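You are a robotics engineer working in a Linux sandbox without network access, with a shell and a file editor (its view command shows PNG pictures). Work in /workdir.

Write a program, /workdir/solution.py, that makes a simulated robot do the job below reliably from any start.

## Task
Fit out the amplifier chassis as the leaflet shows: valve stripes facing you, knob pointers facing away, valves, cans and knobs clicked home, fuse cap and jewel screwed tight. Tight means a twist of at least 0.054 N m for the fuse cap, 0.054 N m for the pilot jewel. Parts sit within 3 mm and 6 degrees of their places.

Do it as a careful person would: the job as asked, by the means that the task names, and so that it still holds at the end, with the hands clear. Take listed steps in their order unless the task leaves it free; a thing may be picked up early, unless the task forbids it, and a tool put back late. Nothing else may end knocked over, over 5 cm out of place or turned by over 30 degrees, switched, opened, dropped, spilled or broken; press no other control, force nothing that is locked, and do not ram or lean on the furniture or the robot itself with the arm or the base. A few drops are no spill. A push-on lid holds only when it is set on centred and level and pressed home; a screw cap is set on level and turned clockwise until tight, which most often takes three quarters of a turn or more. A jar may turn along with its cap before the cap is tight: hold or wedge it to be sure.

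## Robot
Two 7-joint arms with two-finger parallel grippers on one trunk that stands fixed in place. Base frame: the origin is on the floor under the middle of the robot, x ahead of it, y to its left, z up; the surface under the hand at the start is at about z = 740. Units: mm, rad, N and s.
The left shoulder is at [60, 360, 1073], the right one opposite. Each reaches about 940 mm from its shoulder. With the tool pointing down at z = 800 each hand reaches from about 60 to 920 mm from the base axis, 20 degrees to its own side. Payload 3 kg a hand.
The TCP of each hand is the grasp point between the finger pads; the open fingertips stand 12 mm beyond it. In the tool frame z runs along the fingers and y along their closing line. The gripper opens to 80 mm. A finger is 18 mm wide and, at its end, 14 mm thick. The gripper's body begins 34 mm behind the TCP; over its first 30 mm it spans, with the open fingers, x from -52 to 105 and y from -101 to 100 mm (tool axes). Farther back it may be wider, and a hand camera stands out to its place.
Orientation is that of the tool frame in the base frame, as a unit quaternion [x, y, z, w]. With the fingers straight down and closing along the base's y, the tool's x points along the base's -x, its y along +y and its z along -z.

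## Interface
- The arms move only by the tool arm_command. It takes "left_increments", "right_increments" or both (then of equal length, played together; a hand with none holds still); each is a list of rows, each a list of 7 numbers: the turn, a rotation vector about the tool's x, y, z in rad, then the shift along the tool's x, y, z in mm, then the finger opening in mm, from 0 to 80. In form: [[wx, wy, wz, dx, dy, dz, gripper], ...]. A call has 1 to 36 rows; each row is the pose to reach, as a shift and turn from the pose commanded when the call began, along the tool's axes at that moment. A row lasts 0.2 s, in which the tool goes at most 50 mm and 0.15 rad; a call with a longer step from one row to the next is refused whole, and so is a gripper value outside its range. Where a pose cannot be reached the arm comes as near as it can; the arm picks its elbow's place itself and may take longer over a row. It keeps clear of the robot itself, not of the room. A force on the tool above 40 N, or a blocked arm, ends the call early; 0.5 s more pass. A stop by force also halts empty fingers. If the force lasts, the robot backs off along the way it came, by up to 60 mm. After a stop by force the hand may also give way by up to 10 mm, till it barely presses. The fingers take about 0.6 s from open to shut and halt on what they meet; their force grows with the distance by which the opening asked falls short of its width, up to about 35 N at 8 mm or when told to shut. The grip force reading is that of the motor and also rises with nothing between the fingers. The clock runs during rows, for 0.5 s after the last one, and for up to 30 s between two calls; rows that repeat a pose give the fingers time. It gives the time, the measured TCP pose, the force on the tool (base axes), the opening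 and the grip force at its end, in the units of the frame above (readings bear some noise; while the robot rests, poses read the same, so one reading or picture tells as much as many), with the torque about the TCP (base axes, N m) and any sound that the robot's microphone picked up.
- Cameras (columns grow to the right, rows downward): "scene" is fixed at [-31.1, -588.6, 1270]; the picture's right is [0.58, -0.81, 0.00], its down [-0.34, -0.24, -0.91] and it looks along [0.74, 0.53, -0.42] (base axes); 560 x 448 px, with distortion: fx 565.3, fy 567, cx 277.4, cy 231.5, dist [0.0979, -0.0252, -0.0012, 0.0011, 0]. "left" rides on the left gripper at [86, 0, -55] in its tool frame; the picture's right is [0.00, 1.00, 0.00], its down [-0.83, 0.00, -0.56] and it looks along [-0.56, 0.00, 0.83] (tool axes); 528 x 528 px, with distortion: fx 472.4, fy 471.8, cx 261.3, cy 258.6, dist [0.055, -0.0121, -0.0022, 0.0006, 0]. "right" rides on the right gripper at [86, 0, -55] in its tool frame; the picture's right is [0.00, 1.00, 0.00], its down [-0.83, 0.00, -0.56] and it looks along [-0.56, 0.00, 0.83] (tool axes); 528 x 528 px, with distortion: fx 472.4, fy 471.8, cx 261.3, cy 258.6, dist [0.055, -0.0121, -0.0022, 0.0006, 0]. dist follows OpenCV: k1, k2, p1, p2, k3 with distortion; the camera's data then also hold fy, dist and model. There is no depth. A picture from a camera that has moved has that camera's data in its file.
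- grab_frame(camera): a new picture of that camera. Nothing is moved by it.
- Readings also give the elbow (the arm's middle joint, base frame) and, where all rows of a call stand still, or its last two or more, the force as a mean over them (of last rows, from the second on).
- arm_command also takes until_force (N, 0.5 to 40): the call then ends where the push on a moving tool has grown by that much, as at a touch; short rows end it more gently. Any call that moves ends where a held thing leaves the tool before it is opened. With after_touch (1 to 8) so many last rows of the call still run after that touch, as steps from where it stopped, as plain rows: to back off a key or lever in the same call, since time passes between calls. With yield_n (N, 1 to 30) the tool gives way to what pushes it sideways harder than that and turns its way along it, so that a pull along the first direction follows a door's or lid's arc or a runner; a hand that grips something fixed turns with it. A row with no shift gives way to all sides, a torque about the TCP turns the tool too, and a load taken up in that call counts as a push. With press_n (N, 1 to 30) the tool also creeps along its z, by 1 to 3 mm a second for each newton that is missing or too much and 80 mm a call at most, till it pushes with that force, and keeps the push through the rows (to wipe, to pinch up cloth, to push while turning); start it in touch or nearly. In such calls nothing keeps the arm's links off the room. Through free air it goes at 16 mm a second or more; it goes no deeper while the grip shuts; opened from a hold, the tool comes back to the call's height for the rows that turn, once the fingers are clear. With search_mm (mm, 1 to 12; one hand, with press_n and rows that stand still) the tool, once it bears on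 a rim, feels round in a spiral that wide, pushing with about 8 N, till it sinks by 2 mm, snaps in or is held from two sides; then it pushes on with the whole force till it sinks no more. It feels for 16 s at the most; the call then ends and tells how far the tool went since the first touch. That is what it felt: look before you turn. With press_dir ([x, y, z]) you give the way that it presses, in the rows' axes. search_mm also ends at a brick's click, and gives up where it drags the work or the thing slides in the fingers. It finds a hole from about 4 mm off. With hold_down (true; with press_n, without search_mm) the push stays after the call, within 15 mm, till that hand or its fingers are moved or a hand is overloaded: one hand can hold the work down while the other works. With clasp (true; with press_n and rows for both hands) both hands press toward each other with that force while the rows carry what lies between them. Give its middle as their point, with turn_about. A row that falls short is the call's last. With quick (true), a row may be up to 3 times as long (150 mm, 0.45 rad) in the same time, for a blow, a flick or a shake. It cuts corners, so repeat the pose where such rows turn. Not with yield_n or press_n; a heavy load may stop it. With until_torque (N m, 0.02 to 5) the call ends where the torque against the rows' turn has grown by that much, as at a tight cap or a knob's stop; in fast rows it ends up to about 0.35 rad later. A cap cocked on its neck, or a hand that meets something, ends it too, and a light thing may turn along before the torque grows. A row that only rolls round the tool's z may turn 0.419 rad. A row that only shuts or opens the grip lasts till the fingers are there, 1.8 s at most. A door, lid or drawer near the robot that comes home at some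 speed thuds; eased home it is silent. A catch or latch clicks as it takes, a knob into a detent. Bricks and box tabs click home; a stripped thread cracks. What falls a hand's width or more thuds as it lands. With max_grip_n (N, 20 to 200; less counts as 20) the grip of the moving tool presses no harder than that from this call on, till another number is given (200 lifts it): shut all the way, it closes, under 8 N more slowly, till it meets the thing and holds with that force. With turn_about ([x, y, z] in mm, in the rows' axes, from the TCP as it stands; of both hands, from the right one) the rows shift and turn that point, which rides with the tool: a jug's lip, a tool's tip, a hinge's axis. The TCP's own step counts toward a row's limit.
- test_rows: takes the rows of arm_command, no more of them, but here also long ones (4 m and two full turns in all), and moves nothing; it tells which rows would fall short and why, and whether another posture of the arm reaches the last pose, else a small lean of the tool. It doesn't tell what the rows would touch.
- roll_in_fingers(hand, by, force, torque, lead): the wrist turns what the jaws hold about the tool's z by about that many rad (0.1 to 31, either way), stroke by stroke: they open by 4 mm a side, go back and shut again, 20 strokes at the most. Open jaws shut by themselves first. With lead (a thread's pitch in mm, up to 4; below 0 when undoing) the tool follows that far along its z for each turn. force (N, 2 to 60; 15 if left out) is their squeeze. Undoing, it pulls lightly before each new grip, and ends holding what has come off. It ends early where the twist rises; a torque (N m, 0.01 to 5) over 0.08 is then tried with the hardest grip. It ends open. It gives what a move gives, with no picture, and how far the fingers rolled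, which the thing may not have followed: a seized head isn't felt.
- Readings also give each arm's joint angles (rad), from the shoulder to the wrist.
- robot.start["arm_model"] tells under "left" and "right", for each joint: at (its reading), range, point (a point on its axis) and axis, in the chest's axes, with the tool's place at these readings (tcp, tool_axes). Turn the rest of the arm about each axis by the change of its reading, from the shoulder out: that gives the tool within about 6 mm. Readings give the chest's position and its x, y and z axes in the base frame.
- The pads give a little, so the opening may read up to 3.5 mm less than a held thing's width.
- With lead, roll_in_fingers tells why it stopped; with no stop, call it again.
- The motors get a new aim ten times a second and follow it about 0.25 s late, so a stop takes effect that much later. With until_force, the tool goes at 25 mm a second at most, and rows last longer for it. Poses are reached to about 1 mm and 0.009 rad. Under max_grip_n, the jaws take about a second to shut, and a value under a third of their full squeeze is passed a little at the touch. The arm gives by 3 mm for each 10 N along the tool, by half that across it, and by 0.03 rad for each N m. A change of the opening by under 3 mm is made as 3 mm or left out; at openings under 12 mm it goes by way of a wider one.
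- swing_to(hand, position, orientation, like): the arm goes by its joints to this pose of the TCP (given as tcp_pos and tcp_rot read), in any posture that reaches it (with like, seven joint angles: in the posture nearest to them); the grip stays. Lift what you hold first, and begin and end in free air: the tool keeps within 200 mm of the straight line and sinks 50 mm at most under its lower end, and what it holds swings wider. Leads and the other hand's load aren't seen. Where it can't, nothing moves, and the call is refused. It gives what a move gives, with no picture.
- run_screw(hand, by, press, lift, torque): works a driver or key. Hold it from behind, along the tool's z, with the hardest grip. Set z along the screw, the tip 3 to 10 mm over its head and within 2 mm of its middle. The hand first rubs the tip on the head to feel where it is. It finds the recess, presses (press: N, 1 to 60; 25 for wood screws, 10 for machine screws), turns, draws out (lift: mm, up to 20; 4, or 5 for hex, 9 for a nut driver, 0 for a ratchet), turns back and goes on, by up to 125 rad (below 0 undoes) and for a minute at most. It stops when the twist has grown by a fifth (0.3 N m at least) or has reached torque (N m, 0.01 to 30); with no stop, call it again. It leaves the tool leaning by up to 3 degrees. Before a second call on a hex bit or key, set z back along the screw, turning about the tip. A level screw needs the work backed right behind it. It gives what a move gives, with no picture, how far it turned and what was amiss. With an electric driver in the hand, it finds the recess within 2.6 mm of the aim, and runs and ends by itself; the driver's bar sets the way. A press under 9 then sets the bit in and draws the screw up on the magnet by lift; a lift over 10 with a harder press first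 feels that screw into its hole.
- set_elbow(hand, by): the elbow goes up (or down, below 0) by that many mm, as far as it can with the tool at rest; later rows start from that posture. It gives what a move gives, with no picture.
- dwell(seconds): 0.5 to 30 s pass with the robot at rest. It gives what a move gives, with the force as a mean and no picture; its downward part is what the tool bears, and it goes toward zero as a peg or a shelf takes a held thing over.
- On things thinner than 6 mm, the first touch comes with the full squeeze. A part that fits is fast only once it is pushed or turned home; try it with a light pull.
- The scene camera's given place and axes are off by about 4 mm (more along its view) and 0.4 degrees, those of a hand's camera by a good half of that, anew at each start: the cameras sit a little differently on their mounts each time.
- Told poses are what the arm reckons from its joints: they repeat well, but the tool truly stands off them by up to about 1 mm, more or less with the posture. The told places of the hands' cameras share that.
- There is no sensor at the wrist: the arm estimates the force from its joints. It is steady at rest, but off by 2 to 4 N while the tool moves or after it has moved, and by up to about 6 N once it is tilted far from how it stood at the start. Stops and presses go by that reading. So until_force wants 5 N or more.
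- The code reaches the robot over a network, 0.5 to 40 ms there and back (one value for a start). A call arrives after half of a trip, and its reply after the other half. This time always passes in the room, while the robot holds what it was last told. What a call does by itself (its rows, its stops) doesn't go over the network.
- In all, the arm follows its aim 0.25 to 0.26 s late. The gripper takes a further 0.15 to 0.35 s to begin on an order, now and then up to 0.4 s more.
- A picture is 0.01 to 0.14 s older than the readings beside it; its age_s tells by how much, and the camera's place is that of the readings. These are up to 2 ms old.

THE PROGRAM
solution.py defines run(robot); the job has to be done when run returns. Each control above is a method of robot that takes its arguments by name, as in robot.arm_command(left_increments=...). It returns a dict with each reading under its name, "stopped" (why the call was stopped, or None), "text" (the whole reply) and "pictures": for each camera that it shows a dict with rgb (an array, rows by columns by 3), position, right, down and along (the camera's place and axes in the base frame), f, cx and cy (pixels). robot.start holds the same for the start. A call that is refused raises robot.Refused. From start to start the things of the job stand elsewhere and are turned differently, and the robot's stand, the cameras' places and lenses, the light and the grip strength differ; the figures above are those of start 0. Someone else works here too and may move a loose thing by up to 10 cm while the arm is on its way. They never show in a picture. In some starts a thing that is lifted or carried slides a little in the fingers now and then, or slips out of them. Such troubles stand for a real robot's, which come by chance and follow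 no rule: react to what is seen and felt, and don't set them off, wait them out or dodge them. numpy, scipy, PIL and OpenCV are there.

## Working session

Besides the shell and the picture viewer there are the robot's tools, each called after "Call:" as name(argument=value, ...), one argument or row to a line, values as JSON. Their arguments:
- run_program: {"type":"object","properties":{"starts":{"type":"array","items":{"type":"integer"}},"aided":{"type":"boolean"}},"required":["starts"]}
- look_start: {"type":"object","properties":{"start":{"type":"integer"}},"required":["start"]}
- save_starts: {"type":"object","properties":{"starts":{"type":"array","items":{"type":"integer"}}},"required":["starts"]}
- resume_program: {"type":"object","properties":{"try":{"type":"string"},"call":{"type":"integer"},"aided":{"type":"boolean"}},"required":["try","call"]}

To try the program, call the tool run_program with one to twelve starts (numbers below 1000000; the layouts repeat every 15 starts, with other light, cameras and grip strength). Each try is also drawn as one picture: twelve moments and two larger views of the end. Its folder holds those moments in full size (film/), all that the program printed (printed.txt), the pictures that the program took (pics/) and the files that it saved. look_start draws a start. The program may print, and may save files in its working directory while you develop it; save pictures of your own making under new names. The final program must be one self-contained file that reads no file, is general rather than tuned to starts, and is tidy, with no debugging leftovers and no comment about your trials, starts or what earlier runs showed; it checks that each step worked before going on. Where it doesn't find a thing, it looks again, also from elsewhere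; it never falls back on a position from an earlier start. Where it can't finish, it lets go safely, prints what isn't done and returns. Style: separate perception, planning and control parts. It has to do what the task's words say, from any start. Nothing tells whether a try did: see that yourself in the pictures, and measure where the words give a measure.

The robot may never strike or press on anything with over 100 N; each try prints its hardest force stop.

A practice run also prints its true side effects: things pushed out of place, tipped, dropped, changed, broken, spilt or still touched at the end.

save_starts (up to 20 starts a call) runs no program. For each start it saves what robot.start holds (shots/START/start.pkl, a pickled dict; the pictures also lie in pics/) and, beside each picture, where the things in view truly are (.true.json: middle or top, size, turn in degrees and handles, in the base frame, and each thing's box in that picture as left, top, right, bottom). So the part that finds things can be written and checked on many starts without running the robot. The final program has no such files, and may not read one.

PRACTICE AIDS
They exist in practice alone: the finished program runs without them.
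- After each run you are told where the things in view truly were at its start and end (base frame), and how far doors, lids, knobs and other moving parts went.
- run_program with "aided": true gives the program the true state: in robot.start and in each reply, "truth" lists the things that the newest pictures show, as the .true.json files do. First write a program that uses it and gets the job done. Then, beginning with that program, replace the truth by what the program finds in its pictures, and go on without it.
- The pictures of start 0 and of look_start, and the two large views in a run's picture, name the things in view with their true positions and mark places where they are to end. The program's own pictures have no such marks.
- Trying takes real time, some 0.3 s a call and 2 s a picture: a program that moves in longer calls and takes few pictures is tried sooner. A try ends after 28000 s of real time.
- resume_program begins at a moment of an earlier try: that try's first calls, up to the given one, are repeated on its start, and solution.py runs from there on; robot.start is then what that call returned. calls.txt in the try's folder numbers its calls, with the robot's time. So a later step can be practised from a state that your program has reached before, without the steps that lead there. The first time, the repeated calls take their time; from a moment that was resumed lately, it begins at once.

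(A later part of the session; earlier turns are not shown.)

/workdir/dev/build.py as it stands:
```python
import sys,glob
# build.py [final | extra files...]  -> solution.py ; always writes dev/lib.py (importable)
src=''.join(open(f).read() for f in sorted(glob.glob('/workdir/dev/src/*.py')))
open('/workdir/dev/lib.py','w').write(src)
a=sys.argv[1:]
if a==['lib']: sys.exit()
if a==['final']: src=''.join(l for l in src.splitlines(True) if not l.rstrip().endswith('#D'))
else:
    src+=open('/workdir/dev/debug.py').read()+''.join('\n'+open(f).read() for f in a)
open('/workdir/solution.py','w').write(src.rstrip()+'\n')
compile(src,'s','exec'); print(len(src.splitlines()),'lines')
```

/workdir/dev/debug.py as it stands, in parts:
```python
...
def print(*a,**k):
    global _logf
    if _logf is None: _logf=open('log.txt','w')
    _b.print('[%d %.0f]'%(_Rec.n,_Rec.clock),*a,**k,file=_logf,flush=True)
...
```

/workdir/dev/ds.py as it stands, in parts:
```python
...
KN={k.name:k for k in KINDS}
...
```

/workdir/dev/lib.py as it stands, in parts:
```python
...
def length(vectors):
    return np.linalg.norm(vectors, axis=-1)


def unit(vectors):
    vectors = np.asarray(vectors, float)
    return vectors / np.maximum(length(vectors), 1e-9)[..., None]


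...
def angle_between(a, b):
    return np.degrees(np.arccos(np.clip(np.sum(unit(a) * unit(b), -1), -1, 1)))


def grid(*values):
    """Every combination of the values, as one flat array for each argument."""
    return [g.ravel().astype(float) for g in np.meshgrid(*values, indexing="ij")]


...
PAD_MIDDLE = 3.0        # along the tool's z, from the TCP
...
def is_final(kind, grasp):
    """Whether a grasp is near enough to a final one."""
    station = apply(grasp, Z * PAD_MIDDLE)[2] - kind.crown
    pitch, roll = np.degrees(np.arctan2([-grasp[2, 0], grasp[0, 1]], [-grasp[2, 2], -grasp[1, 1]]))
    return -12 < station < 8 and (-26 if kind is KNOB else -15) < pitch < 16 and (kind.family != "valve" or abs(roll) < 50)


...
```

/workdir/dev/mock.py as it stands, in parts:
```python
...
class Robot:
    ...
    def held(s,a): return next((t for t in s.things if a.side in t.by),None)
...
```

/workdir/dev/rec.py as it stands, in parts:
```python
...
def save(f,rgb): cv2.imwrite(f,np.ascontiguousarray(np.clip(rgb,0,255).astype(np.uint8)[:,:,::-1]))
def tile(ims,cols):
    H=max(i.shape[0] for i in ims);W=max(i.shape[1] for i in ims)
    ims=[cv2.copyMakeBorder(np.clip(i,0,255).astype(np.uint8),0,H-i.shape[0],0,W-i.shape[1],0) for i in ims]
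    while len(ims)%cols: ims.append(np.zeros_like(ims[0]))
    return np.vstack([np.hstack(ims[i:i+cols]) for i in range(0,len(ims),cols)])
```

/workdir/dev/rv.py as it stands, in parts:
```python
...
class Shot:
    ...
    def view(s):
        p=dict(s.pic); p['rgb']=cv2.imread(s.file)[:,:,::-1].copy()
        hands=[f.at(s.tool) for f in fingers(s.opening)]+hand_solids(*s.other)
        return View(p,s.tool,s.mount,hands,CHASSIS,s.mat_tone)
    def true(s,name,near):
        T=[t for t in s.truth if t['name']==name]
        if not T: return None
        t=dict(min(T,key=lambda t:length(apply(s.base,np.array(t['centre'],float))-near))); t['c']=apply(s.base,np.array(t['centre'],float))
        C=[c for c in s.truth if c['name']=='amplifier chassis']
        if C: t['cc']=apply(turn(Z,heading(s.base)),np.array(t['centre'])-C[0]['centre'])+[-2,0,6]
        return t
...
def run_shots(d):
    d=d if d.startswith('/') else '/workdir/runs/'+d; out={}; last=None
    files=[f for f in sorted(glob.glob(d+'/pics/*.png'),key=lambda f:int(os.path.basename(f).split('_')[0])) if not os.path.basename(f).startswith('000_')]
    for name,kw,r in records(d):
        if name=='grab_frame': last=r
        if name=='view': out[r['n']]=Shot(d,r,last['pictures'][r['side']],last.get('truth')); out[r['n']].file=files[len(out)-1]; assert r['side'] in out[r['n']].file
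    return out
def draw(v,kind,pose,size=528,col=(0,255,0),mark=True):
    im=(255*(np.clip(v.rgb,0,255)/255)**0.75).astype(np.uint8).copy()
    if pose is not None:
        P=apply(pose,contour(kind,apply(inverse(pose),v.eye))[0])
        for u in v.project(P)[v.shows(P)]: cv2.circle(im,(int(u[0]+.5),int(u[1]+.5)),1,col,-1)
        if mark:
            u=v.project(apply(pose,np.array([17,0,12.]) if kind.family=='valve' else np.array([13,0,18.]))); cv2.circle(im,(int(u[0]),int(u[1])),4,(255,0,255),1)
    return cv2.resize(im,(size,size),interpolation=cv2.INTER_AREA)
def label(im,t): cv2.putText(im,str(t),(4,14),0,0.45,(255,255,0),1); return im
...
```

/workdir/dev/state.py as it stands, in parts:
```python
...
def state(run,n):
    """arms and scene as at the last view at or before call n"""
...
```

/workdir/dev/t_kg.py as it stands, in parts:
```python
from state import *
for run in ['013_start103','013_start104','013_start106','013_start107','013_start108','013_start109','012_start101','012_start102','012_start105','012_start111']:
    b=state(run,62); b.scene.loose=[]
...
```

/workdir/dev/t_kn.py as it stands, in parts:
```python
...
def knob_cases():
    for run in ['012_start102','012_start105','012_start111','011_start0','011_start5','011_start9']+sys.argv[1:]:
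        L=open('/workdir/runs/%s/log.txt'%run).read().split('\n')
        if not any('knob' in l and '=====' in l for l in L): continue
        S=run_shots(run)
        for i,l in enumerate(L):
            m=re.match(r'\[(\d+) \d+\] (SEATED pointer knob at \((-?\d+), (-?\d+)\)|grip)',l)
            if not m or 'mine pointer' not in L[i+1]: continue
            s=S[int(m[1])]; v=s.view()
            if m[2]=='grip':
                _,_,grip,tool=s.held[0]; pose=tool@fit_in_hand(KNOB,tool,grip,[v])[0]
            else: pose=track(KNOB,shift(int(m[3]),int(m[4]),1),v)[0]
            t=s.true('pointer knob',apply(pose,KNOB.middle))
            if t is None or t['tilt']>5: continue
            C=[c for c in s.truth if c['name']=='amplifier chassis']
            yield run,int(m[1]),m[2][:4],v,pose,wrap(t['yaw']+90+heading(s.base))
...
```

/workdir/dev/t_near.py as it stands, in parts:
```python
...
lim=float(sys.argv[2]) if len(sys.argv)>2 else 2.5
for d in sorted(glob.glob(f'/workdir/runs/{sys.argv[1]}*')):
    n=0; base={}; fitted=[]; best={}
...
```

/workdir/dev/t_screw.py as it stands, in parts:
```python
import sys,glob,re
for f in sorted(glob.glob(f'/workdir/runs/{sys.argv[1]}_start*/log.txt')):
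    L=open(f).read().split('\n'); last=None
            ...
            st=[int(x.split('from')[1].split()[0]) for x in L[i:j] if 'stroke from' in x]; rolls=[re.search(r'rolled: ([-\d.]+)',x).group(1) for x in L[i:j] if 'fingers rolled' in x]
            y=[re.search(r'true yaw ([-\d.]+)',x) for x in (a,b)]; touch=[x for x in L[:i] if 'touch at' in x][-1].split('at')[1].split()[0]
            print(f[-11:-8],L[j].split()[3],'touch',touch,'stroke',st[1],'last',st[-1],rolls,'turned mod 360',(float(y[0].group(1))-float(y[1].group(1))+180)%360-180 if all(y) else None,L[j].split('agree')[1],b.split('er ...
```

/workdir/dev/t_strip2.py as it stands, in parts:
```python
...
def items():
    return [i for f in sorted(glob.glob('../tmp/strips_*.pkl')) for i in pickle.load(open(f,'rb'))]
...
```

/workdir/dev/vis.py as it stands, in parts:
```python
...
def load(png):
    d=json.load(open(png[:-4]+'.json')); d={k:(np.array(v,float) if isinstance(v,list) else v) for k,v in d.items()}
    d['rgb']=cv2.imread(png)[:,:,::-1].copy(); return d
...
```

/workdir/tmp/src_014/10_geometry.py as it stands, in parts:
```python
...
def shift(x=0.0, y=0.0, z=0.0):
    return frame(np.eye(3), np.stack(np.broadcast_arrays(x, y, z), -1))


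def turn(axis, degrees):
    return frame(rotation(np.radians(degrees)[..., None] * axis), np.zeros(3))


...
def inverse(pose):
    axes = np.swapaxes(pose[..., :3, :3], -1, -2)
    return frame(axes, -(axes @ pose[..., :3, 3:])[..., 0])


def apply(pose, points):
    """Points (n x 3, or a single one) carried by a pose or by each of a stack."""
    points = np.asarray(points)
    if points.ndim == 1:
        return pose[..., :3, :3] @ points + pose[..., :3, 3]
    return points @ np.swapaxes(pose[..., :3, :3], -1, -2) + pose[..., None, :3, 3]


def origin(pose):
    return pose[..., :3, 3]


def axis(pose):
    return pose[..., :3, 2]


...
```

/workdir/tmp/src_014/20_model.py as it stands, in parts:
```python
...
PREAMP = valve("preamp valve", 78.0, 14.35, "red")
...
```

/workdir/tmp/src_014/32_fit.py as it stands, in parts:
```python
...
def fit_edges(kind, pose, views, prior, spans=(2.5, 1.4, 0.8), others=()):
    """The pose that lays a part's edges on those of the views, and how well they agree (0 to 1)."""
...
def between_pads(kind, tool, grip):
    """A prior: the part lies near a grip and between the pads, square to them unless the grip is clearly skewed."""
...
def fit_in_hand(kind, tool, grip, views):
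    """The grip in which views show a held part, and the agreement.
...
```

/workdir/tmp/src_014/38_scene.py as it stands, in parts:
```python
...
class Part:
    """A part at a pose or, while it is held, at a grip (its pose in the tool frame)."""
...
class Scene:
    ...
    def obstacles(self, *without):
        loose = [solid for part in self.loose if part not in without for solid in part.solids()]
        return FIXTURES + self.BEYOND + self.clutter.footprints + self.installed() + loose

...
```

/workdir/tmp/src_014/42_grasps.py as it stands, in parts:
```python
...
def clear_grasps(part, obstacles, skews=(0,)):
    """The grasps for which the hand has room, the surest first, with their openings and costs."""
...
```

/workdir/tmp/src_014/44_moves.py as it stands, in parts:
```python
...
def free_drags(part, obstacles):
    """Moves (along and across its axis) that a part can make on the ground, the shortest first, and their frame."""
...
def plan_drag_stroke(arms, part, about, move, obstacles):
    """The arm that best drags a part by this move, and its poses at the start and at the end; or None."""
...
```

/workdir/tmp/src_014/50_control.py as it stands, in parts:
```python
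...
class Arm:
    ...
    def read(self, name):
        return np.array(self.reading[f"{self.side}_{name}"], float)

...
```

```bash
cd /workdir/dev; cat > t_aim.py <<'E'
# errors of the grip at the seat: t_aim.py RUN
import sys,glob,re,numpy as np
for d in sorted(glob.glob(f'/workdir/runs/{sys.argv[1]}*')):
    L=open(d+'/log.txt').read().split('\n'); out=[]
    for i,l in enumerate(L):
        if 'touch at' in l:
            j=max(k for k in range(i) if ' grip ' in L[k]); m=L[j+1]
            e=re.search(r'err \[(.*?)\]',m); kind=m.split('mine ')[1].split()[0]
            if kind in sys.argv[2:]:
                out.append('%s %s %s %s a%s t%s'%(l.split()[0][1:],kind[:3],[float(x) for x in e.group(1).split()] if e else None,' '.join(L[j].split()[-3:-1]),L[j].split()[6],l.split()[4]))
    print(d[-3:],' | '.join(out).replace(', ',' '))
E
python3 t_aim.py 014 power preamp rectifier
```

```text
112 89 pow [-0.7 0.7 1.0] s87 p-0 a0.58 t9.5 | 158 pow [-0.3 0.6 0.5] s87 p-0 a0.61 t7.2 | 206 pow [0.2 0.5 -0.7] s87 p-0 a0.61 t10.3 | 271 pow [-0.4 0.3 0.5] s87 p0 a0.56 t6.5 | 334 rec [-0.5 0.2 -0.2] s70 p-1 a0.58 t6.4 | 375 pre [-1.3 0.2 1.1] s62 p-2 a0.55 t11.4 | 453 pre [-0.1 0.3 -0.5] s63 p-1 a0.59 t9.8
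113 91 pow [-0.3 -0.5 0.4] s86 p-0 a0.61 t6.7 | 151 pow [-0.0 -0.7 -0.9] s86 p0 a0.61 t5.6 | 191 pow [0.3 -0.2 -0.2] s87 p-1 a0.65 t6.1 | 273 pow [0.1 -0.1 0.3] s87 p-1 a0.63 t9.4 | 319 rec [-0.4 -0.7 -0.6] s69 p-0 a0.54 t6.0 | 344 pre [-0.2 -0.4 0.1] s62 p-1 a0.61 t10.7 | 419 pre [0.7 0.3 -0.0] s63 p-1 a0.61 t6.3
114 104 pow [-0.2 0.8 -0.6] s87 p0 a0.62 t5.5 | 152 pow [-0.4 1.0 2.8] s87 p-0 a0.67 t10.6 | 247 pow [-0.4 1.2 3.0] s88 p-1 a0.61 t11.0 | 336 pow [0.0 1.0 -0.0] s87 p-1 a0.59 t9.6 | 376 rec [-0.8 0.3 2.4] s71 p-1 a0.63 t6.5 | 483 pre [-0.3 0.9 0.9] s62 p-1 a0.63 t7.0 | 548 pre [0.0 0.2 0.1] s62 p-1 a0.59 t5.8
115 237 pow [0.3 -0.2 -0.2] s88 p1 a0.57 t10.4 | 303 pow [0.6 0.2 0.3] s91 p2 a0.53 t9.5 | 359 pow [-1.2 0.8 1.3] s86 p1 a0.47 t11.6
116 92 pow [-0.0 0.2 -0.6] s86 p-1 a0.63 t6.3 | 170 pow [-0.7 1.1 -0.2] s86 p-1 a0.61 t10.6 | 224 pow [-0.3 1.0 -0.2] s87 p-1 a0.60 t10.0 | 275 pow [-0.2 0.4 0.4] s88 p-0 a0.57 t6.6 | 342 rec [-1.0 0.6 0.2] s72 p-3 a0.56 t6.1 | 386 pre [-0.2 -0.3 0.7] s63 p-1 a0.62 t7.4 | 438 pre [-0.6 0.4 0.1] s63 p-2 a0.57 t5.8
117 69 pow [-1.0 0.5 0.7] s87 p-1 a0.58 t6.7 | 149 pow [0.1 -0.1 0.0] s86 p-1 a0.65 t10.4 | 233 pow [-0.5 0.2 0.3] s88 p0 a0.65 t9.5 | 287 pow [-0.6 -0.1 1.2] s85 p-1 a0.62 t6.5 | 410 rec [-0.3 0.5 0.2] s71 p-1 a0.54 t6.1 | 435 pre [-0.9 0.8 0.4] s62 p-1 a0.58 t9.1 | 478 pre [-0.6 0.1 0.4] s62 p-1 a0.63 t6.7
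118 86 pow [-0.6 -1.5 0.1] s86 p-1 a0.57 t6.4 | 138 pow [-0.9 -0.6 0.6] s88 p1 a0.62 t10.3 | 177 pow [-0.3 -1.0 -0.4] s86 p-1 a0.63 t6.2 | 235 pow [-0.3 -0.1 0.8] s86 p-3 a0.61 t6.2 | 284 rec [-0.5 -0.3 1.4] s70 p-1 a0.57 t5.9 | 325 pre [-0.7 -0.3 -0.7] s62 p-1 a0.58 t10.9 | 369 pre [0.1 -1.4 0.0] s62 p-1 a0.59 t8.1
119 91 pow [-0.3 -0.0 0.3] s87 p0 a0.66 t7.5 | 144 pow [-0.2 0.9 -0.0] s87 p-0 a0.60 t10.4 | 194 pow [-0.9 0.4 0.7] s87 p-0 a0.68 t6.4 | 259 pow [-0.9 0.9 0.9] s87 p-0 a0.56 t10.5 | 307 rec [-0.5 1.2 1.3] s70 p-1 a0.56 t6.9 | 349 pre [2.3 -0.6 -3.4] s69 p-1 a0.48 t7.5 | 394 pre [-0.2 0.5 0.4] s62 p-0 a0.60 t10.8
120 97 pow [-0.3 -0.7 -0.4] s87 p1 a0.62 t10.0 | 168 pow [-0.5 0.0 0.6] s88 p0 a0.65 t10.5 | 218 pow [-0.2 -0.3 0.8] s86 p0 a0.62 t6.5 | 245 pow [-0.5 0.6 0.1] s85 p-1 a0.58 t10.8 | 294 rec [-0.2 -0.8 1.2] s72 p2 a0.60 t6.2 | 338 pre [-1.7 0.3 0.4] s62 p-2 a0.60 t7.6 | 410 pre [-0.3 -0.7 0.4] s63 p-1 a0.60 t5.8
121 88 pow [0.0 0.3 0.2] s86 p0 a0.56 t6.0 | 114 pow [0.6 -0.1 -0.7] s87 p1 a0.54 t9.1 | 166 pow [-0.4 0.8 0.9] s86 p-1 a0.66 t9.4 | 216 pow [-0.2 0.2 0.1] s87 p-0 a0.54 t5.9 | 277 rec [0.2 -0.2 0.0] s69 p-1 a0.56 t5.8 | 602 pre [-1.0 1.3 1.1] s63 p-1 a0.63 t7.3 | 661 pre [-0.4 -0.1 -0.0] s63 p-1 a0.55 t5.5
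```

```bash
cd /workdir/dev; python3 build.py lib; cat > t_119.py <<'E'
from rv import *
S=run_shots('014_start119')
ims=[]
for n in (342,344):
    s=S[n]; v=s.view(); k=KN[s.held[0][1]]; g=s.held[0][2]; tool=s.held[0][3]
    if n==342: g0=g
    def show(tag,grip,a):
        print(n,tag,'a %.2f'%a,apply(grip,k.middle).round(1),axis(grip).round(3)); ims.append(label(draw(v,k,tool@grip),f'{n} {tag}'))
    print('guess',apply(g,k.middle).round(1),axis(g).round(3))
    show('search',*fit_in_hand(k,tool,g,[v]))
    p,a=fit_edges(k,tool@g0,[v],between_pads(k,tool,g0),(2.0,1.2,0.7)); show('direct',inverse(tool)@p,a)
    best=None
    for dx in (-4,-2,0,2,4):
      for dz in (-6,-3,0,3,6):
        for sw in (-4,0,4):
            gg=shift(dx,0,dz)@turn(Y,sw)@g0
            p,a=fit_edges(k,tool@gg,[v],between_pads(k,tool,gg),(2.0,1.2,0.7))
            if best is None or a>best[1]: best=(inverse(tool)@p,a)
    show('best',*best)
save('/workdir/tmp/m.png',tile(ims,3))
E
rm -f ../tmp/m.png; OMP_NUM_THREADS=1 python3 t_119.py
```

```text
guess [ 0.7  0.  27.1] [-0.  0. -1.]
342 search a 0.39 [-0.5 -0.2 31.6] [ 0.05  0.01 -1.  ]
342 direct a 0.31 [-0.5 -0.2 28.6] [-0.01  0.01 -1.  ]
342 best a 0.49 [ 1.9 -0.6 30.4] [ 0.02  0.02 -1.  ]
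guess [-0.5 -0.2 31.6] [ 0.05  0.01 -1.  ]
344 search a 0.48 [ 0.1 -0.4 33.1] [ 0.01  0.01 -1.  ]
344 direct a 0.36 [ 0.7 -0.2 27.9] [-0.01  0.01 -1.  ]
344 best a 0.68 [ 2.9 -0.9 29. ] [ 0.05  0.03 -1.  ]
```

View /workdir/tmp/m.png

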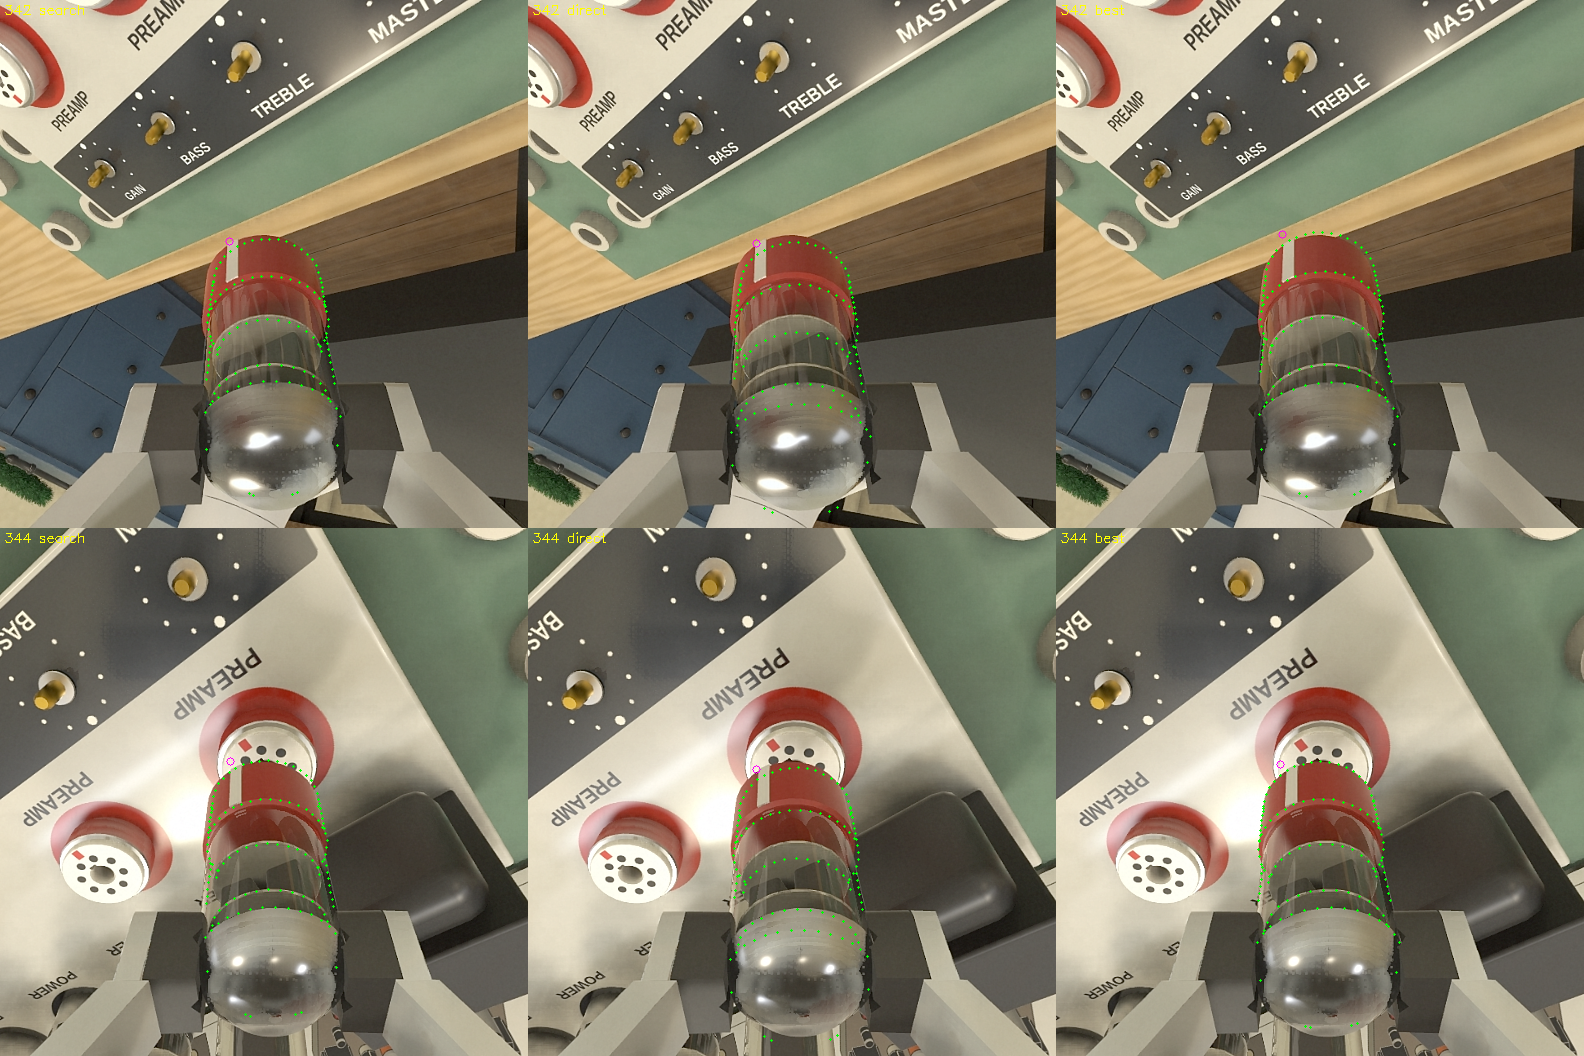

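```bash
cd /workdir/dev; ls *.py | tr '\n' ' '; cat > t_inhand.py <<'E'
# in-hand single-view fits against truth: t_inhand.py VARIANT RUNS…
from rv import *
import lib,sys,pickle,time
variant=sys.argv[1]
exec(open('t_inhand_variants.py').read(),lib.__dict__)
fit=getattr(lib,variant)
rows=[]
for run in sys.argv[2:]:
  for d in sorted(glob.glob(f'/workdir/runs/{run}*')):
    S=run_shots(d)
    for n,s in S.items():
        if not s.held or s.held[0][0]!=s.side or (n+1 in S and S[n+1].side!=s.side): continue
        k=KN[s.held[0][1]]; g=s.held[0][2]; tool=s.held[0][3]
        t=s.true(k.name,apply(tool@g,k.middle))
        if t is None or length(t['c']-apply(tool@g,k.middle))>20: continue
        t0=time.process_time(); grip,a=fit(k,tool,g,[s.view()]); t0=time.process_time()-t0
        e=apply(tool@grip,k.middle)-t['c']
        rows.append((d[-3:],n,k.name,is_final(k,inverse(g)),a,e,t0,angle_between(axis(tool@grip),Z)-t['tilt']))
    run_shots.cache_clear()
pickle.dump(rows,open(f'/workdir/tmp/inhand_{variant}.pkl','wb'))
E
cat > t_inhand_variants.py <<'E'
old=fit_in_hand
def polish(kind,tool,fit,views):
    grip,agreement=fit
    about=shift(z=PAD_MIDDLE)
    sight=unit(apply(grip,kind.middle)-apply(inverse(tool),views[0].eye))
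    depth,swing,skew=grid((-3.5,0,3.5),(-3,0,3),(-2.4,0,2.4))
    guesses=shift(*(depth[:,None]*sight).T)@about@turn(Y,swing)@turn(np.cross(Y,axis(grip)),skew)@inverse(about)@grip
    pose,better=max((fit_edges(kind,tool@g,views,between_pads(kind,tool,g),(2.0,1.2,0.7)) for g in guesses),key=lambda f:f[1])
    return (inverse(tool)@pose,better) if better>agreement+0.05 else fit
def pol(kind,tool,grip,views):
    fit=old(kind,tool,grip,views)
    return polish(kind,tool,fit,views) if kind.length>60 and fit[1]<0.55 else fit
E
export OMP_NUM_THREADS=1; (timeout 550 python3 t_inhand.py old 014 & timeout 550 python3 t_inhand.py pol 014; wait); ls -la ../tmp/inhand*
```

```text
base0.py build.py calls.py debug.py ds.py e1.py ed.py exp1.py exp2.py exp3.py exp4.py hb.py layouts.py lib.py mkset.py mock.py mont.py names.py rec.py rv.py state.py t_119.py t_aim.py t_cal.py t_cal2.py t_cal3.py t_cal4.py t_cal5.py t_clut.py t_clut2.py t_col.py t_dbg.py t_det.py t_ev.py t_geo.py t_hand.py t_hand2.py t_hand3.py t_hard.py t_hb.py t_hb2.py t_hb3.py t_hb4.py t_ik.py t_jw.py t_k.py t_k2.py t_k3.py t_kg.py t_kn.py t_kn2.py t_label.py t_mem.py t_mk.py t_model.py t_model2.py t_mos.py t_near.py t_plan.py t_press.py t_ref.py t_room.py t_screw.py t_seat.py t_sect.py t_show.py t_slip.py t_strip.py t_strip2.py t_strip3.py t_stuck.py t_touch.py t_tp.py t_trace.py t_two.py t_unwrap.py t_why.py vis.py wire.py -rw-r--r-- 1 agent agent 74406 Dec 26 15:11 ../tmp/inhand_old.pkl
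-rw-r--r-- 1 agent agent 74406 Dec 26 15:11 ../tmp/inhand_pol.pkl
```

```bash
cd /workdir/dev; cat > t_inhand_cmp.py <<'E'
import pickle,sys,numpy as np
np.set_printoptions(precision=1,suppress=True)
A,B=[pickle.load(open(f'/workdir/tmp/inhand_{v}.pkl','rb')) for v in sys.argv[1:3]]
for name in sorted({r[2] for r in A}):
  for final in (True,False):
    I=[i for i,r in enumerate(A) if r[2]==name and r[3]==final]
    if not I: continue
    print('%-16s %d n=%3d'%(name,final,len(I)),*['| xy med %.1f p90 %.1f max %.1f  a med %.2f min %.2f t %.2f'%(*np.percentile([np.hypot(*R[i][5][:2]) for i in I],[50,90,100]),np.median([R[i][4] for i in I]),min(R[i][4] for i in I),np.mean([R[i][6] for i in I])) for R in (A,B)])
for a,b in zip(A,B):
    if np.linalg.norm(a[5]-b[5])>1.2: print(a[0],a[1],a[2][:5],a[3],'a %.2f->%.2f'%(a[4],b[4]),a[5],b[5],'tilt err %.0f %.0f'%(a[7],b[7]))
E
python3 t_inhand_cmp.py old pol
```

```text
fuse cap         1 n= 40 | xy med 0.6 p90 1.0 max 1.4  a med 0.57 min 0.51 t 0.08 | xy med 0.6 p90 1.0 max 1.4  a med 0.57 min 0.51 t 0.07
mains fuse       1 n= 29 | xy med 1.3 p90 2.6 max 2.9  a med 0.50 min 0.38 t 0.08 | xy med 1.3 p90 2.6 max 2.9  a med 0.50 min 0.38 t 0.06
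pilot jewel      1 n= 11 | xy med 0.6 p90 1.1 max 1.2  a med 0.62 min 0.60 t 0.08 | xy med 0.6 p90 1.1 max 1.2  a med 0.62 min 0.60 t 0.06
pilot jewel      0 n=  1 | xy med 0.3 p90 0.3 max 0.3  a med 0.66 min 0.66 t 0.08 | xy med 0.3 p90 0.3 max 0.3  a med 0.66 min 0.66 t 0.06
pointer knob     1 n= 83 | xy med 0.7 p90 1.1 max 2.1  a med 0.54 min 0.41 t 0.08 | xy med 0.7 p90 1.1 max 2.1  a med 0.54 min 0.41 t 0.07
pointer knob     0 n= 24 | xy med 0.9 p90 1.6 max 2.4  a med 0.54 min 0.46 t 0.08 | xy med 0.9 p90 1.6 max 2.4  a med 0.54 min 0.46 t 0.07
power valve      1 n= 83 | xy med 0.7 p90 1.4 max 2.1  a med 0.60 min 0.47 t 0.10 | xy med 0.7 p90 1.4 max 2.1  a med 0.60 min 0.47 t 0.14
power valve      0 n= 51 | xy med 0.9 p90 2.2 max 3.1  a med 0.52 min 0.29 t 0.09 | xy med 0.8 p90 1.9 max 4.0  a med 0.54 min 0.29 t 0.39
preamp valve     1 n= 40 | xy med 1.0 p90 2.0 max 4.0  a med 0.61 min 0.39 t 0.10 | xy med 1.0 p90 1.8 max 4.0  a med 0.61 min 0.52 t 0.13
preamp valve     0 n= 40 | xy med 0.6 p90 1.9 max 4.2  a med 0.68 min 0.39 t 0.08 | xy med 0.6 p90 1.8 max 3.1  a med 0.68 min 0.44 t 0.13
rectifier valve  1 n= 20 | xy med 0.8 p90 2.2 max 2.7  a med 0.56 min 0.52 t 0.09 | xy med 0.8 p90 2.2 max 2.7  a med 0.56 min 0.52 t 0.24
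rectifier valve  0 n= 13 | xy med 1.2 p90 1.6 max 1.8  a med 0.60 min 0.35 t 0.08 | xy med 1.2 p90 1.6 max 2.7  a med 0.61 min 0.40 t 0.19
screening can    1 n= 33 | xy med 0.7 p90 2.2 max 2.9  a med 0.50 min 0.40 t 0.11 | xy med 0.7 p90 1.6 max 3.0  a med 0.53 min 0.40 t 0.48
screening can    0 n= 18 | xy med 0.8 p90 1.2 max 1.8  a med 0.61 min 0.45 t 0.10 | xy med 0.7 p90 1.2 max 1.8  a med 0.61 min 0.45 t 0.19
112 110 power False a 0.29->0.51 [-1.1 -1.9 -2.1] [-1.3 -2.2 -3.4] tilt err -1 -3
112 226 power False a 0.44->0.59 [-2.4 -0.6  5.8] [-1.4  1.8  7.5] tilt err 5 6
112 248 power False a 0.48->0.61 [-0.9  0.1  0.5] [0.4 0.9 0.3] tilt err -2 -1
113 111 power False a 0.37->0.47 [ 1.7  2.7 -4.9] [-0.1 -0.8 -1.3] tilt err -3 -1
114 121 power False a 0.46->0.51 [1.3 0.3 4.8] [0.7 0.2 3.2] tilt err -6 -5
114 315 power False a 0.55->0.63 [-0.8 -1.5  3. ] [-0.3 -0.3  1.8] tilt err -5 -1
114 355 recti False a 0.52->0.62 [ 0.2  1.5 -0.6] [ 1.6  2.2 -1.6] tilt err 1 -0
114 502 pream False a 0.43->0.72 [ 1.5 -4.   0.7] [ 0.5 -0.4 -1.4] tilt err -4 4
114 589 scree True a 0.51->0.56 [0.6 0.7 1.4] [ 0.5  0.7 -0. ] tilt err 0 -0
115 215 power False a 0.49->0.56 [ 0.9 -2.2  0.3] [ 0.6 -1.1  0.9] tilt err -2 -0
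118 197 power False a 0.34->0.43 [ 0.5 -0.4 -0.2] [-3.9 -0.7 -1. ] tilt err -2 -5
118 214 power False a 0.50->0.55 [ 0.9 -0.5 -0.1] [ 2.1 -2.1  0.7] tilt err -0 0
119 237 power False a 0.54->0.62 [ 0.3 -3.1  1.4] [ 0.4 -0.4  1. ] tilt err -1 0
119 342 pream True a 0.39->0.69 [-1.8  1.  -0.8] [ 1.7 -2.3  1.9] tilt err -1 1
119 344 pream True a 0.48->0.68 [ 2.3 -0.6 -3.4] [-0.   0.4  0.9] tilt err 0 -1
120 383 pream False a 0.39->0.44 [ 2.  -2.5 -0.2] [ 3.  -0.8 -2.3] tilt err -3 -1
121 236 recti False a 0.35->0.40 [-1.7  0.3  4.5] [ 0.2 -1.6  1.3] tilt err 5 2
```

```bash
cd /workdir/runs; for f in 014_*/log.txt 013_*/log.txt; do grep -B9 "pressed 2.5\|pressed 5" $f | grep -v "mine\|grip" | grep -A9 "touch at" | sed "s/^/${f:9:3} /" | cut -c1-120; done | head -90
```

```text
115 [359 830] touch at 11.6 nudge (0, 0) [1.8 0.5 0.3]
115 [360 832]    pressing [-2.4  1.3 26.5] [-0.31, 0.27, 0.16]
115 [361 834] pressed 0 to 5.2 [] [ 2.8 -0.7  8.8]
115 [362 837]    pressing [ 0.5 -0.6 15.1] [-0.32, -0.11, 0.04]
115 [366 843]    >> arm_command ['heard: snap']
115 [366 843]    pressing [-6.4  2.1 30.7] [-0.05, 0.08, 0.13]
115 [367 844] pressed 2.5 to 0.7 ['heard: snap'] [-1.2  0.1  9.8]
119 [144 288] touch at 10.4 nudge (0, 0) [0.9 0.7 0.9]
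119 [145 290]    pressing [-2.7  1.7 24. ] [0.05, 0.31, 0.6]
119 [146 292] pressed 0 to 5.3 [] [ 0.4 -0.8  9.3]
119 [147 296]    pressing [-0.7 -0.8 13.9] [0.0, -0.01, 0.57]
119 [151 301]    >> arm_command ['heard: snap']
119 [151 301]    pressing [-4.2  2.4 30.1] [0.15, 0.3, 0.45]
119 [152 303] pressed 2.5 to -0.3 ['heard: snap'] [-0.6 -0.4 11.2]
119 --
119 [394 765] touch at 10.8 nudge (0, 0) [ 0.4 -0.8 -0.5]
119 [395 768]    pressing [-2.6 -0.3 25.2] [-0.01, 0.3, 0.38]
119 [396 769] pressed 0 to 4.5 [] [ 1.7 -0.7  5.2]
119 [397 773]    pressing [-0.6 -0.4 14.7] [-0.22, 0.08, 0.3]
119 [401 778]    >> arm_command ['heard: snap']
119 [401 778]    pressing [-8.5  3.1 29.9] [0.08, 0.08, 0.3]
119 [402 780] pressed 2.5 to -0.1 ['heard: snap'] [-1.7 -1.4  7. ]
120 [245 471] touch at 10.8 nudge (0, 0) [-0.3  0.5  3.8]
120 [246 473]    pressing [-1.   2.1 23.4] [-0.16, 0.25, -0.26]
120 [247 475] pressed 0 to 4.6 [] [ 0.3  0.4 12.2]
120 [248 478]    pressing [-0.3  0.1 15.2] [-0.04, 0.08, -0.02]
120 [252 484]    >> arm_command ['heard: snap']
120 [252 484]    pressing [-6.1  5.3 30. ] [0.03, 0.35, -0.01]
120 [253 486] pressed 2.5 to 0.3 ['heard: snap'] [ 0.6  1.5 14.1]
120 --
120 [338 630] touch at 7.6 nudge (0, 0) [-2.2  0.5  1.5]
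120 [339 632]    pressing [-3.1  0.7 25. ] [-0.18, -0.04, 0.17]
120 [340 633] pressed 0 to 5.5 [] [ 1.2 -0.9  9.3]
120 [341 637]    pressing [-0.4  1.6 13.2] [-0.06, -0.1, 0.08]
120 [345 643]    >> arm_command ['heard: snap']
120 [345 643]    pressing [-10.3   3.9  30. ] [-0.02, 0.07, 0.02]
120 [346 644] pressed 2.5 to 0.9 ['heard: snap'] [-3.   1.2 10.3]
120 --
120 [452 870] touch at 11.6 nudge (0, 0) [ 0.9 -0.1  1.4]
120 [453 872]    pressing [-6.   2.  25.7] [0.23, 0.25, -0.22]
120 [454 873] pressed 0 to 11.4 [] [-0.2 -0.1  8.1]
120 [455 877]    pressing [-0.5 -0.1 14.9] [-0.17, 0.14, -0.23]
120 [459 883]    >> arm_command ['heard: snap']
120 [459 883]    pressing [-9.   3.5 30.5] [-0.03, 0.27, -0.1]
120 [460 885] pressed 2.5 to -1.2 ['heard: snap'] [-0.1  0.6  8.4]
```

```bash
cd /workdir/dev; cat > t_land.py <<'E'
from rv import *
np.set_printoptions(precision=0,suppress=True)
for d,n in [('011_start9',853),('012_start101',575),('014_start114',177),('014_start114',1160),('014_start115',66),('014_start115',99),('014_start115',138),('014_start120',542),('014_start120',577),('014_start120',930),('014_start121',680)]:
    try: S=run_shots(d)
    except Exception as e: print(d,'fail',repr(e)[:60]); continue
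    ns=sorted(S); b=[m for m in ns if m<n]; 
    pre=[m for m in b if not S[m].held][-1]
    s=S[pre]; tcp=origin(s.tool)+50*axis(s.tool)
    k,p=min(s.loose,key=lambda l:length(apply(l[1],KN[l[0]].middle)-tcp)); m0=apply(p,KN[k].middle)
    others=[apply(q,KN[kk].middle) for kk,q in s.loose if kk==k and q is not p]
    seen=[]
    for m in [m for m in ns if m>n][:12]:
        for t in S[m].truth:
            if t['name']==k:
                c=apply(S[m].base,np.array(t['centre'],float))
                if all(length(c-o)>8 for o in others+[x[0] for x in seen]) and not (abs(c[0])<100 and abs(c[1])<195 and t['tilt']<5): seen.append((c,t['tilt']))
    print(d,n,k,'from',m0,'tilt %.0f ax'%angle_between(axis(p),Z),axis(p).round(1).tolist(),'->',seen)
E
OMP_NUM_THREADS=1 python3 t_land.py; python3 - <<'E'
from ds import *
import pickle
for st in range(15):
    try: d=pickle.load(open(f'/workdir/tmp/det{st}.pkl','rb'))
    except Exception as e: continue
    print(st,type(d)); break
E
cat layouts.py | head -30
```

```text
011_start9 853 preamp valve from [159. 328. -37.] tilt 92 ax [-0.5, 0.9, -0.0] -> [(array([162., 319., -38.]), 92), (array([ 84., 234.,  32.]), 92), (array([160., 345.,  -8.]), 87), (array([189., 361., -30.]), 70)]
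012_start101 575 preamp valve from [ 47. 289. -37.] tilt 93 ax [-1.0, 0.3, -0.0] -> [(array([ 73., 295., -39.]), 92), (array([ 75., 294.,  33.]), 92)]
014_start114 177 power valve from [-144.   76.  -37.] tilt 90 ax [-0.5, -0.8, -0.0] -> [(array([-151.,   60.,  -39.]), 90)]
014_start114 1160 pointer knob from [ -99. -319.  -44.] tilt 0 ax [0.0, -0.0, 1.0] -> [(array([-100., -319.,  -46.]), 0), (array([-100., -320.,   26.]), 0)]
014_start115 66 power valve from [-160.  209.  -37.] tilt 88 ax [1.0, 0.0, 0.0] -> [(array([ -9528.,    107., -60835.]), 140), (array([153., 323., -37.]), 91)]
014_start115 99 power valve from [153. 308. -37.] tilt 90 ax [0.1, -1.0, 0.0] -> [(array([153., 323., -37.]), 91), (array([ -9528.,    112., -60835.]), 140)]
014_start115 138 power valve from [155. 323. -37.] tilt 90 ax [0.1, -1.0, 0.0] -> [(array([148., 366., -37.]), 91), (array([ -9528.,    107., -60835.]), 140)]
014_start120 542 pilot jewel from [  67. -396.  -55.] tilt 0 ax [0.0, 0.0, 1.0] -> [(array([  90., -331.,  -44.]), 0), (array([  89., -331.,   26.]), 1)]
014_start120 577 pilot jewel from [  90. -332.  -43.] tilt 0 ax [-0.0, 0.0, 1.0] -> [(array([  72., -313.,  -44.]), 0), (array([  72., -313.,   26.]), 0)]
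014_start120 930 pointer knob from [ 99. 340. -42.] tilt 87 ax [0.5, 0.9, 0.1] -> [(array([106., 353., -45.]), 0), (array([107., 353.,  26.]), 0)]
014_start121 680 screening can from [-163. -269.  -33.] tilt 90 ax [1.0, -0.3, -0.0] -> [(array([-169., -268.,  -33.]), 89), (array([ -93., -301.,  -32.]), 90)]
0 <class 'list'>
import json,glob,numpy as np
for s in range(15):
    T={}
    for f in glob.glob(f'shots/{s}/pics/*.true.json'):
        for t in json.load(open(f))['things']:
            T[(t['name'],tuple(t['centre']))]=t
    C=[t for t in T.values() if t['name']=='amplifier chassis'][0]
    c=np.array(C['centre'])*[1,1,0]+[2,0,0]
    print('S',s,'chassis',c[:2],C['yaw'], len(T))
    print('   '+'; '.join('%s(%d,%d,%d y%d t%d)'%(t['name'].split()[0][:4]+t['name'].split()[-1][:1],*(np.array(t['centre'])-c),t['yaw'],t['tilt']) for t in sorted(T.values(),key=lambda t:t['name']) if t is not C))
```

```bash
cd /workdir/dev; cat state.py; grep -n "PICK\|DRAG" ../runs/014_start119/log.txt | sed -n '8,24p' | cut -c1-150; cat > t_119b.py <<'E'
from state import *
np.set_printoptions(precision=1,suppress=True,linewidth=200)
import sys
b=state('014_start119',int(sys.argv[1])); sc=b.scene
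part=[p for p in sc.loose if p.kind is PREAMP][0]; print([ (p.kind.name,p.middle) for p in sc.loose])
obs=sc.obstacles(part)
moves,about=free_drags(part,obs)
print(len(moves))
for m in moves:
    c=clear_grasps(Part(part.kind,shift(*about[:3,:3]@m)@part.pose),obs)[2].min(initial=np.inf)
    s=plan_drag_stroke(b.arms,part,about,m*min(1,13/max(abs(m[1]),1e-6)),obs)
    print(m,about[:3,:3]@m,'%.1f'%c,s and s[0].side)
E
OMP_NUM_THREADS=1 python3 t_119b.py 440
```

```text
from rv import *
import types
def state(run,n):
    """arms and scene as at the last view at or before call n"""
    R=records('/workdir/runs/'+run); r=types.SimpleNamespace(start=R[0][2]); b=Bench(r); S=run_shots(run); k=0; last=None
    for name,kw,d in R[1:]:
        if 'refused' in d: continue
        k+=1
        if name=='arm_command':
            last=d
            for a in b.arms:
                if a.side+'_increments' in kw: a.jaws=kw[a.side+'_increments'][-1][6]
        if k==n: break
    s=S[max(m for m in S if m<=n)]
    for a in b.arms:
        own=S[max(m for m in S if m<=max(n,60) and S[m].side==a.side)]
        a.reading=last; a.reckon_from(inverse(own.base)); a.mount=own.mount; a.mat_tone=own.mat_tone
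        for side,name,grip,pose in s.held:
            if side==a.side: a.part=Part(KN[name],a.pose@grip,grip,True)
    b.scene=Scene(); b.scene.loose=[Part(KN[k],p) for k,p in s.loose]; b.scene.fitted={SEATS[i]:Part(SEATS[i].kind,SEATS[i].pose) for i in s.fitted}
    return b
def oname(s):
    if isinstance(s,Footprint): return 'clut%d'%(s.top-TABLE_LEVEL)
    for n,l in (('table',[TABLE]),('mat',[MAT]),('leaf',[LEAFLET]),('chas',CHASSIS),('ring',STANDS),('fit',FITTINGS),('beyond',Scene.BEYOND)):
        if any(s is x for x in l): return n
    return 'solid%s'%origin(s.pose).round().tolist()
207:[409 792] PICK None
208:[409 792] DRAG None
211:[413 808] PICK None
212:[413 808] DRAG None
215:[417 823] PICK None
216:[417 823] DRAG None
219:[421 838] PICK None
220:[421 838] DRAG None
223:[425 853] PICK None
224:[425 853] DRAG None
227:[429 870] PICK None
228:[429 870] DRAG None
231:[433 885] PICK None
232:[433 885] DRAG None
235:[437 900] PICK None
236:[437 900] DRAG None
239:[441 915] PICK None
[('screening can', array([ 131.2, -416.2,  -44.3])), ('screening can', array([ 116.5, -275.4,  -32.3])), ('pilot jewel', array([ -12.8, -369.6,  -43. ])), ('fuse cap', array([-128.6, -204.2,  -40.5])), ('pointer knob', array([  21.2, -282.8,  -44. ])), ('pointer knob', array([-185.6, -371.9,  -50.7])), ('pointer knob', array([ 161.3, -348.7,  -44. ])), ('pointer knob', array([ -97.2, -361.2,  -44. ])), ('mains fuse', array([  29.2, -244. ,  -37. ])), ('preamp valve', array([ -4.6, 210.8, -37.4]))]
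43
[12.  0.  0.] [-12.   -0.9   0. ] inf left
[-12.   0.   0.] [12.   0.9  0. ] inf left
[11.9 -1.5 -0. ] [-12.    0.5   0. ] inf left
[-11.9   1.5   0. ] [12.  -0.5  0. ] inf left
[-11.9  -1.5   0. ] [11.8  2.4  0. ] inf left
[11.6 -3.1 -0. ] [-11.8   2.2   0. ] inf left
[-11.6  -3.1   0. ] [11.3  4.   0. ] inf left
[10.4 -6.  -0. ] [-10.8   5.2   0. ] inf left
[-10.4  -6.    0. ] [9.9 6.8 0. ] inf left
[ -6.  -10.4   0. ] [ 5.2 10.8  0. ] inf left
[  6.  -10.4  -0. ] [-6.8  9.9  0. ] inf left
[ -0. -12.   0.] [-0.9 12.   0. ] inf None
[-20.   0.   0.] [19.9  1.6  0. ] inf left
[19.9 -2.4 -0. ] [-20.    0.9   0. ] inf left
[-19.9   2.4   0. ] [20.  -0.9  0. ] inf left
[-19.9  -2.4   0. ] [19.6  4.   0. ] inf left
[19.3 -5.2 -0. ] [-19.7   3.6   0. ] inf left
[-19.3  -5.2   0. ] [18.8  6.7  0. ] inf left
[ 17.3 -10.   -0. ] [-18.1   8.6   0. ] inf left
[-17.3 -10.    0. ] [16.5 11.3  0. ] inf left
[-10.  -17.3   0. ] [ 8.6 18.1  0. ] inf None
[ 10.  -17.3  -0. ] [-11.3  16.5   0. ] inf None
[-32.   0.   0.] [31.9  2.5  0. ] inf left
[31.8 -3.9 -0. ] [-32.    1.4   0. ] inf left
[-31.8   3.9   0. ] [32.  -1.4  0. ] inf left
[-31.8  -3.9   0. ] [31.4  6.4  0. ] inf left
[30.9 -8.3 -0. ] [-31.5   5.8   0. ] inf left
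[-30.9  -8.3   0. ] [30.2 10.7  0. ] inf left
[ 27.7 -16.   -0. ] [-28.9  13.8   0. ] inf None
[-44.   0.   0.] [43.9  3.5  0. ] inf None
[43.7 -5.4 -0. ] [-44.    1.9   0. ] inf left
[-43.7  -5.4   0. ] [43.1  8.8  0. ] inf left
[ 42.5 -11.4  -0. ] [-43.3   8.    0. ] inf None
[-60.   0.   0.] [59.8  4.7  0. ] inf None
[59.6 -7.3 -0. ] [-59.9   2.6   0. ] inf left
[-59.6  -7.3   0. ] [58.8 12.   0. ] inf left
[ 58.  -15.5  -0. ] [-59.   10.9   0. ] inf None
[-80.   0.   0.] [79.8  6.3  0. ] inf None
[79.4 -9.7 -0. ] [-79.9   3.5   0. ] inf left
[-79.4  -9.7   0. ] [78.4 16.   0. ] inf None
[ 77.3 -20.7  -0. ] [-78.7  14.5   0. ] inf None
[-104.    0.    0.] [103.7   8.2   0. ] inf None
[103.2 -12.7  -0. ] [-103.9    4.5    0. ] 1.6 None
```

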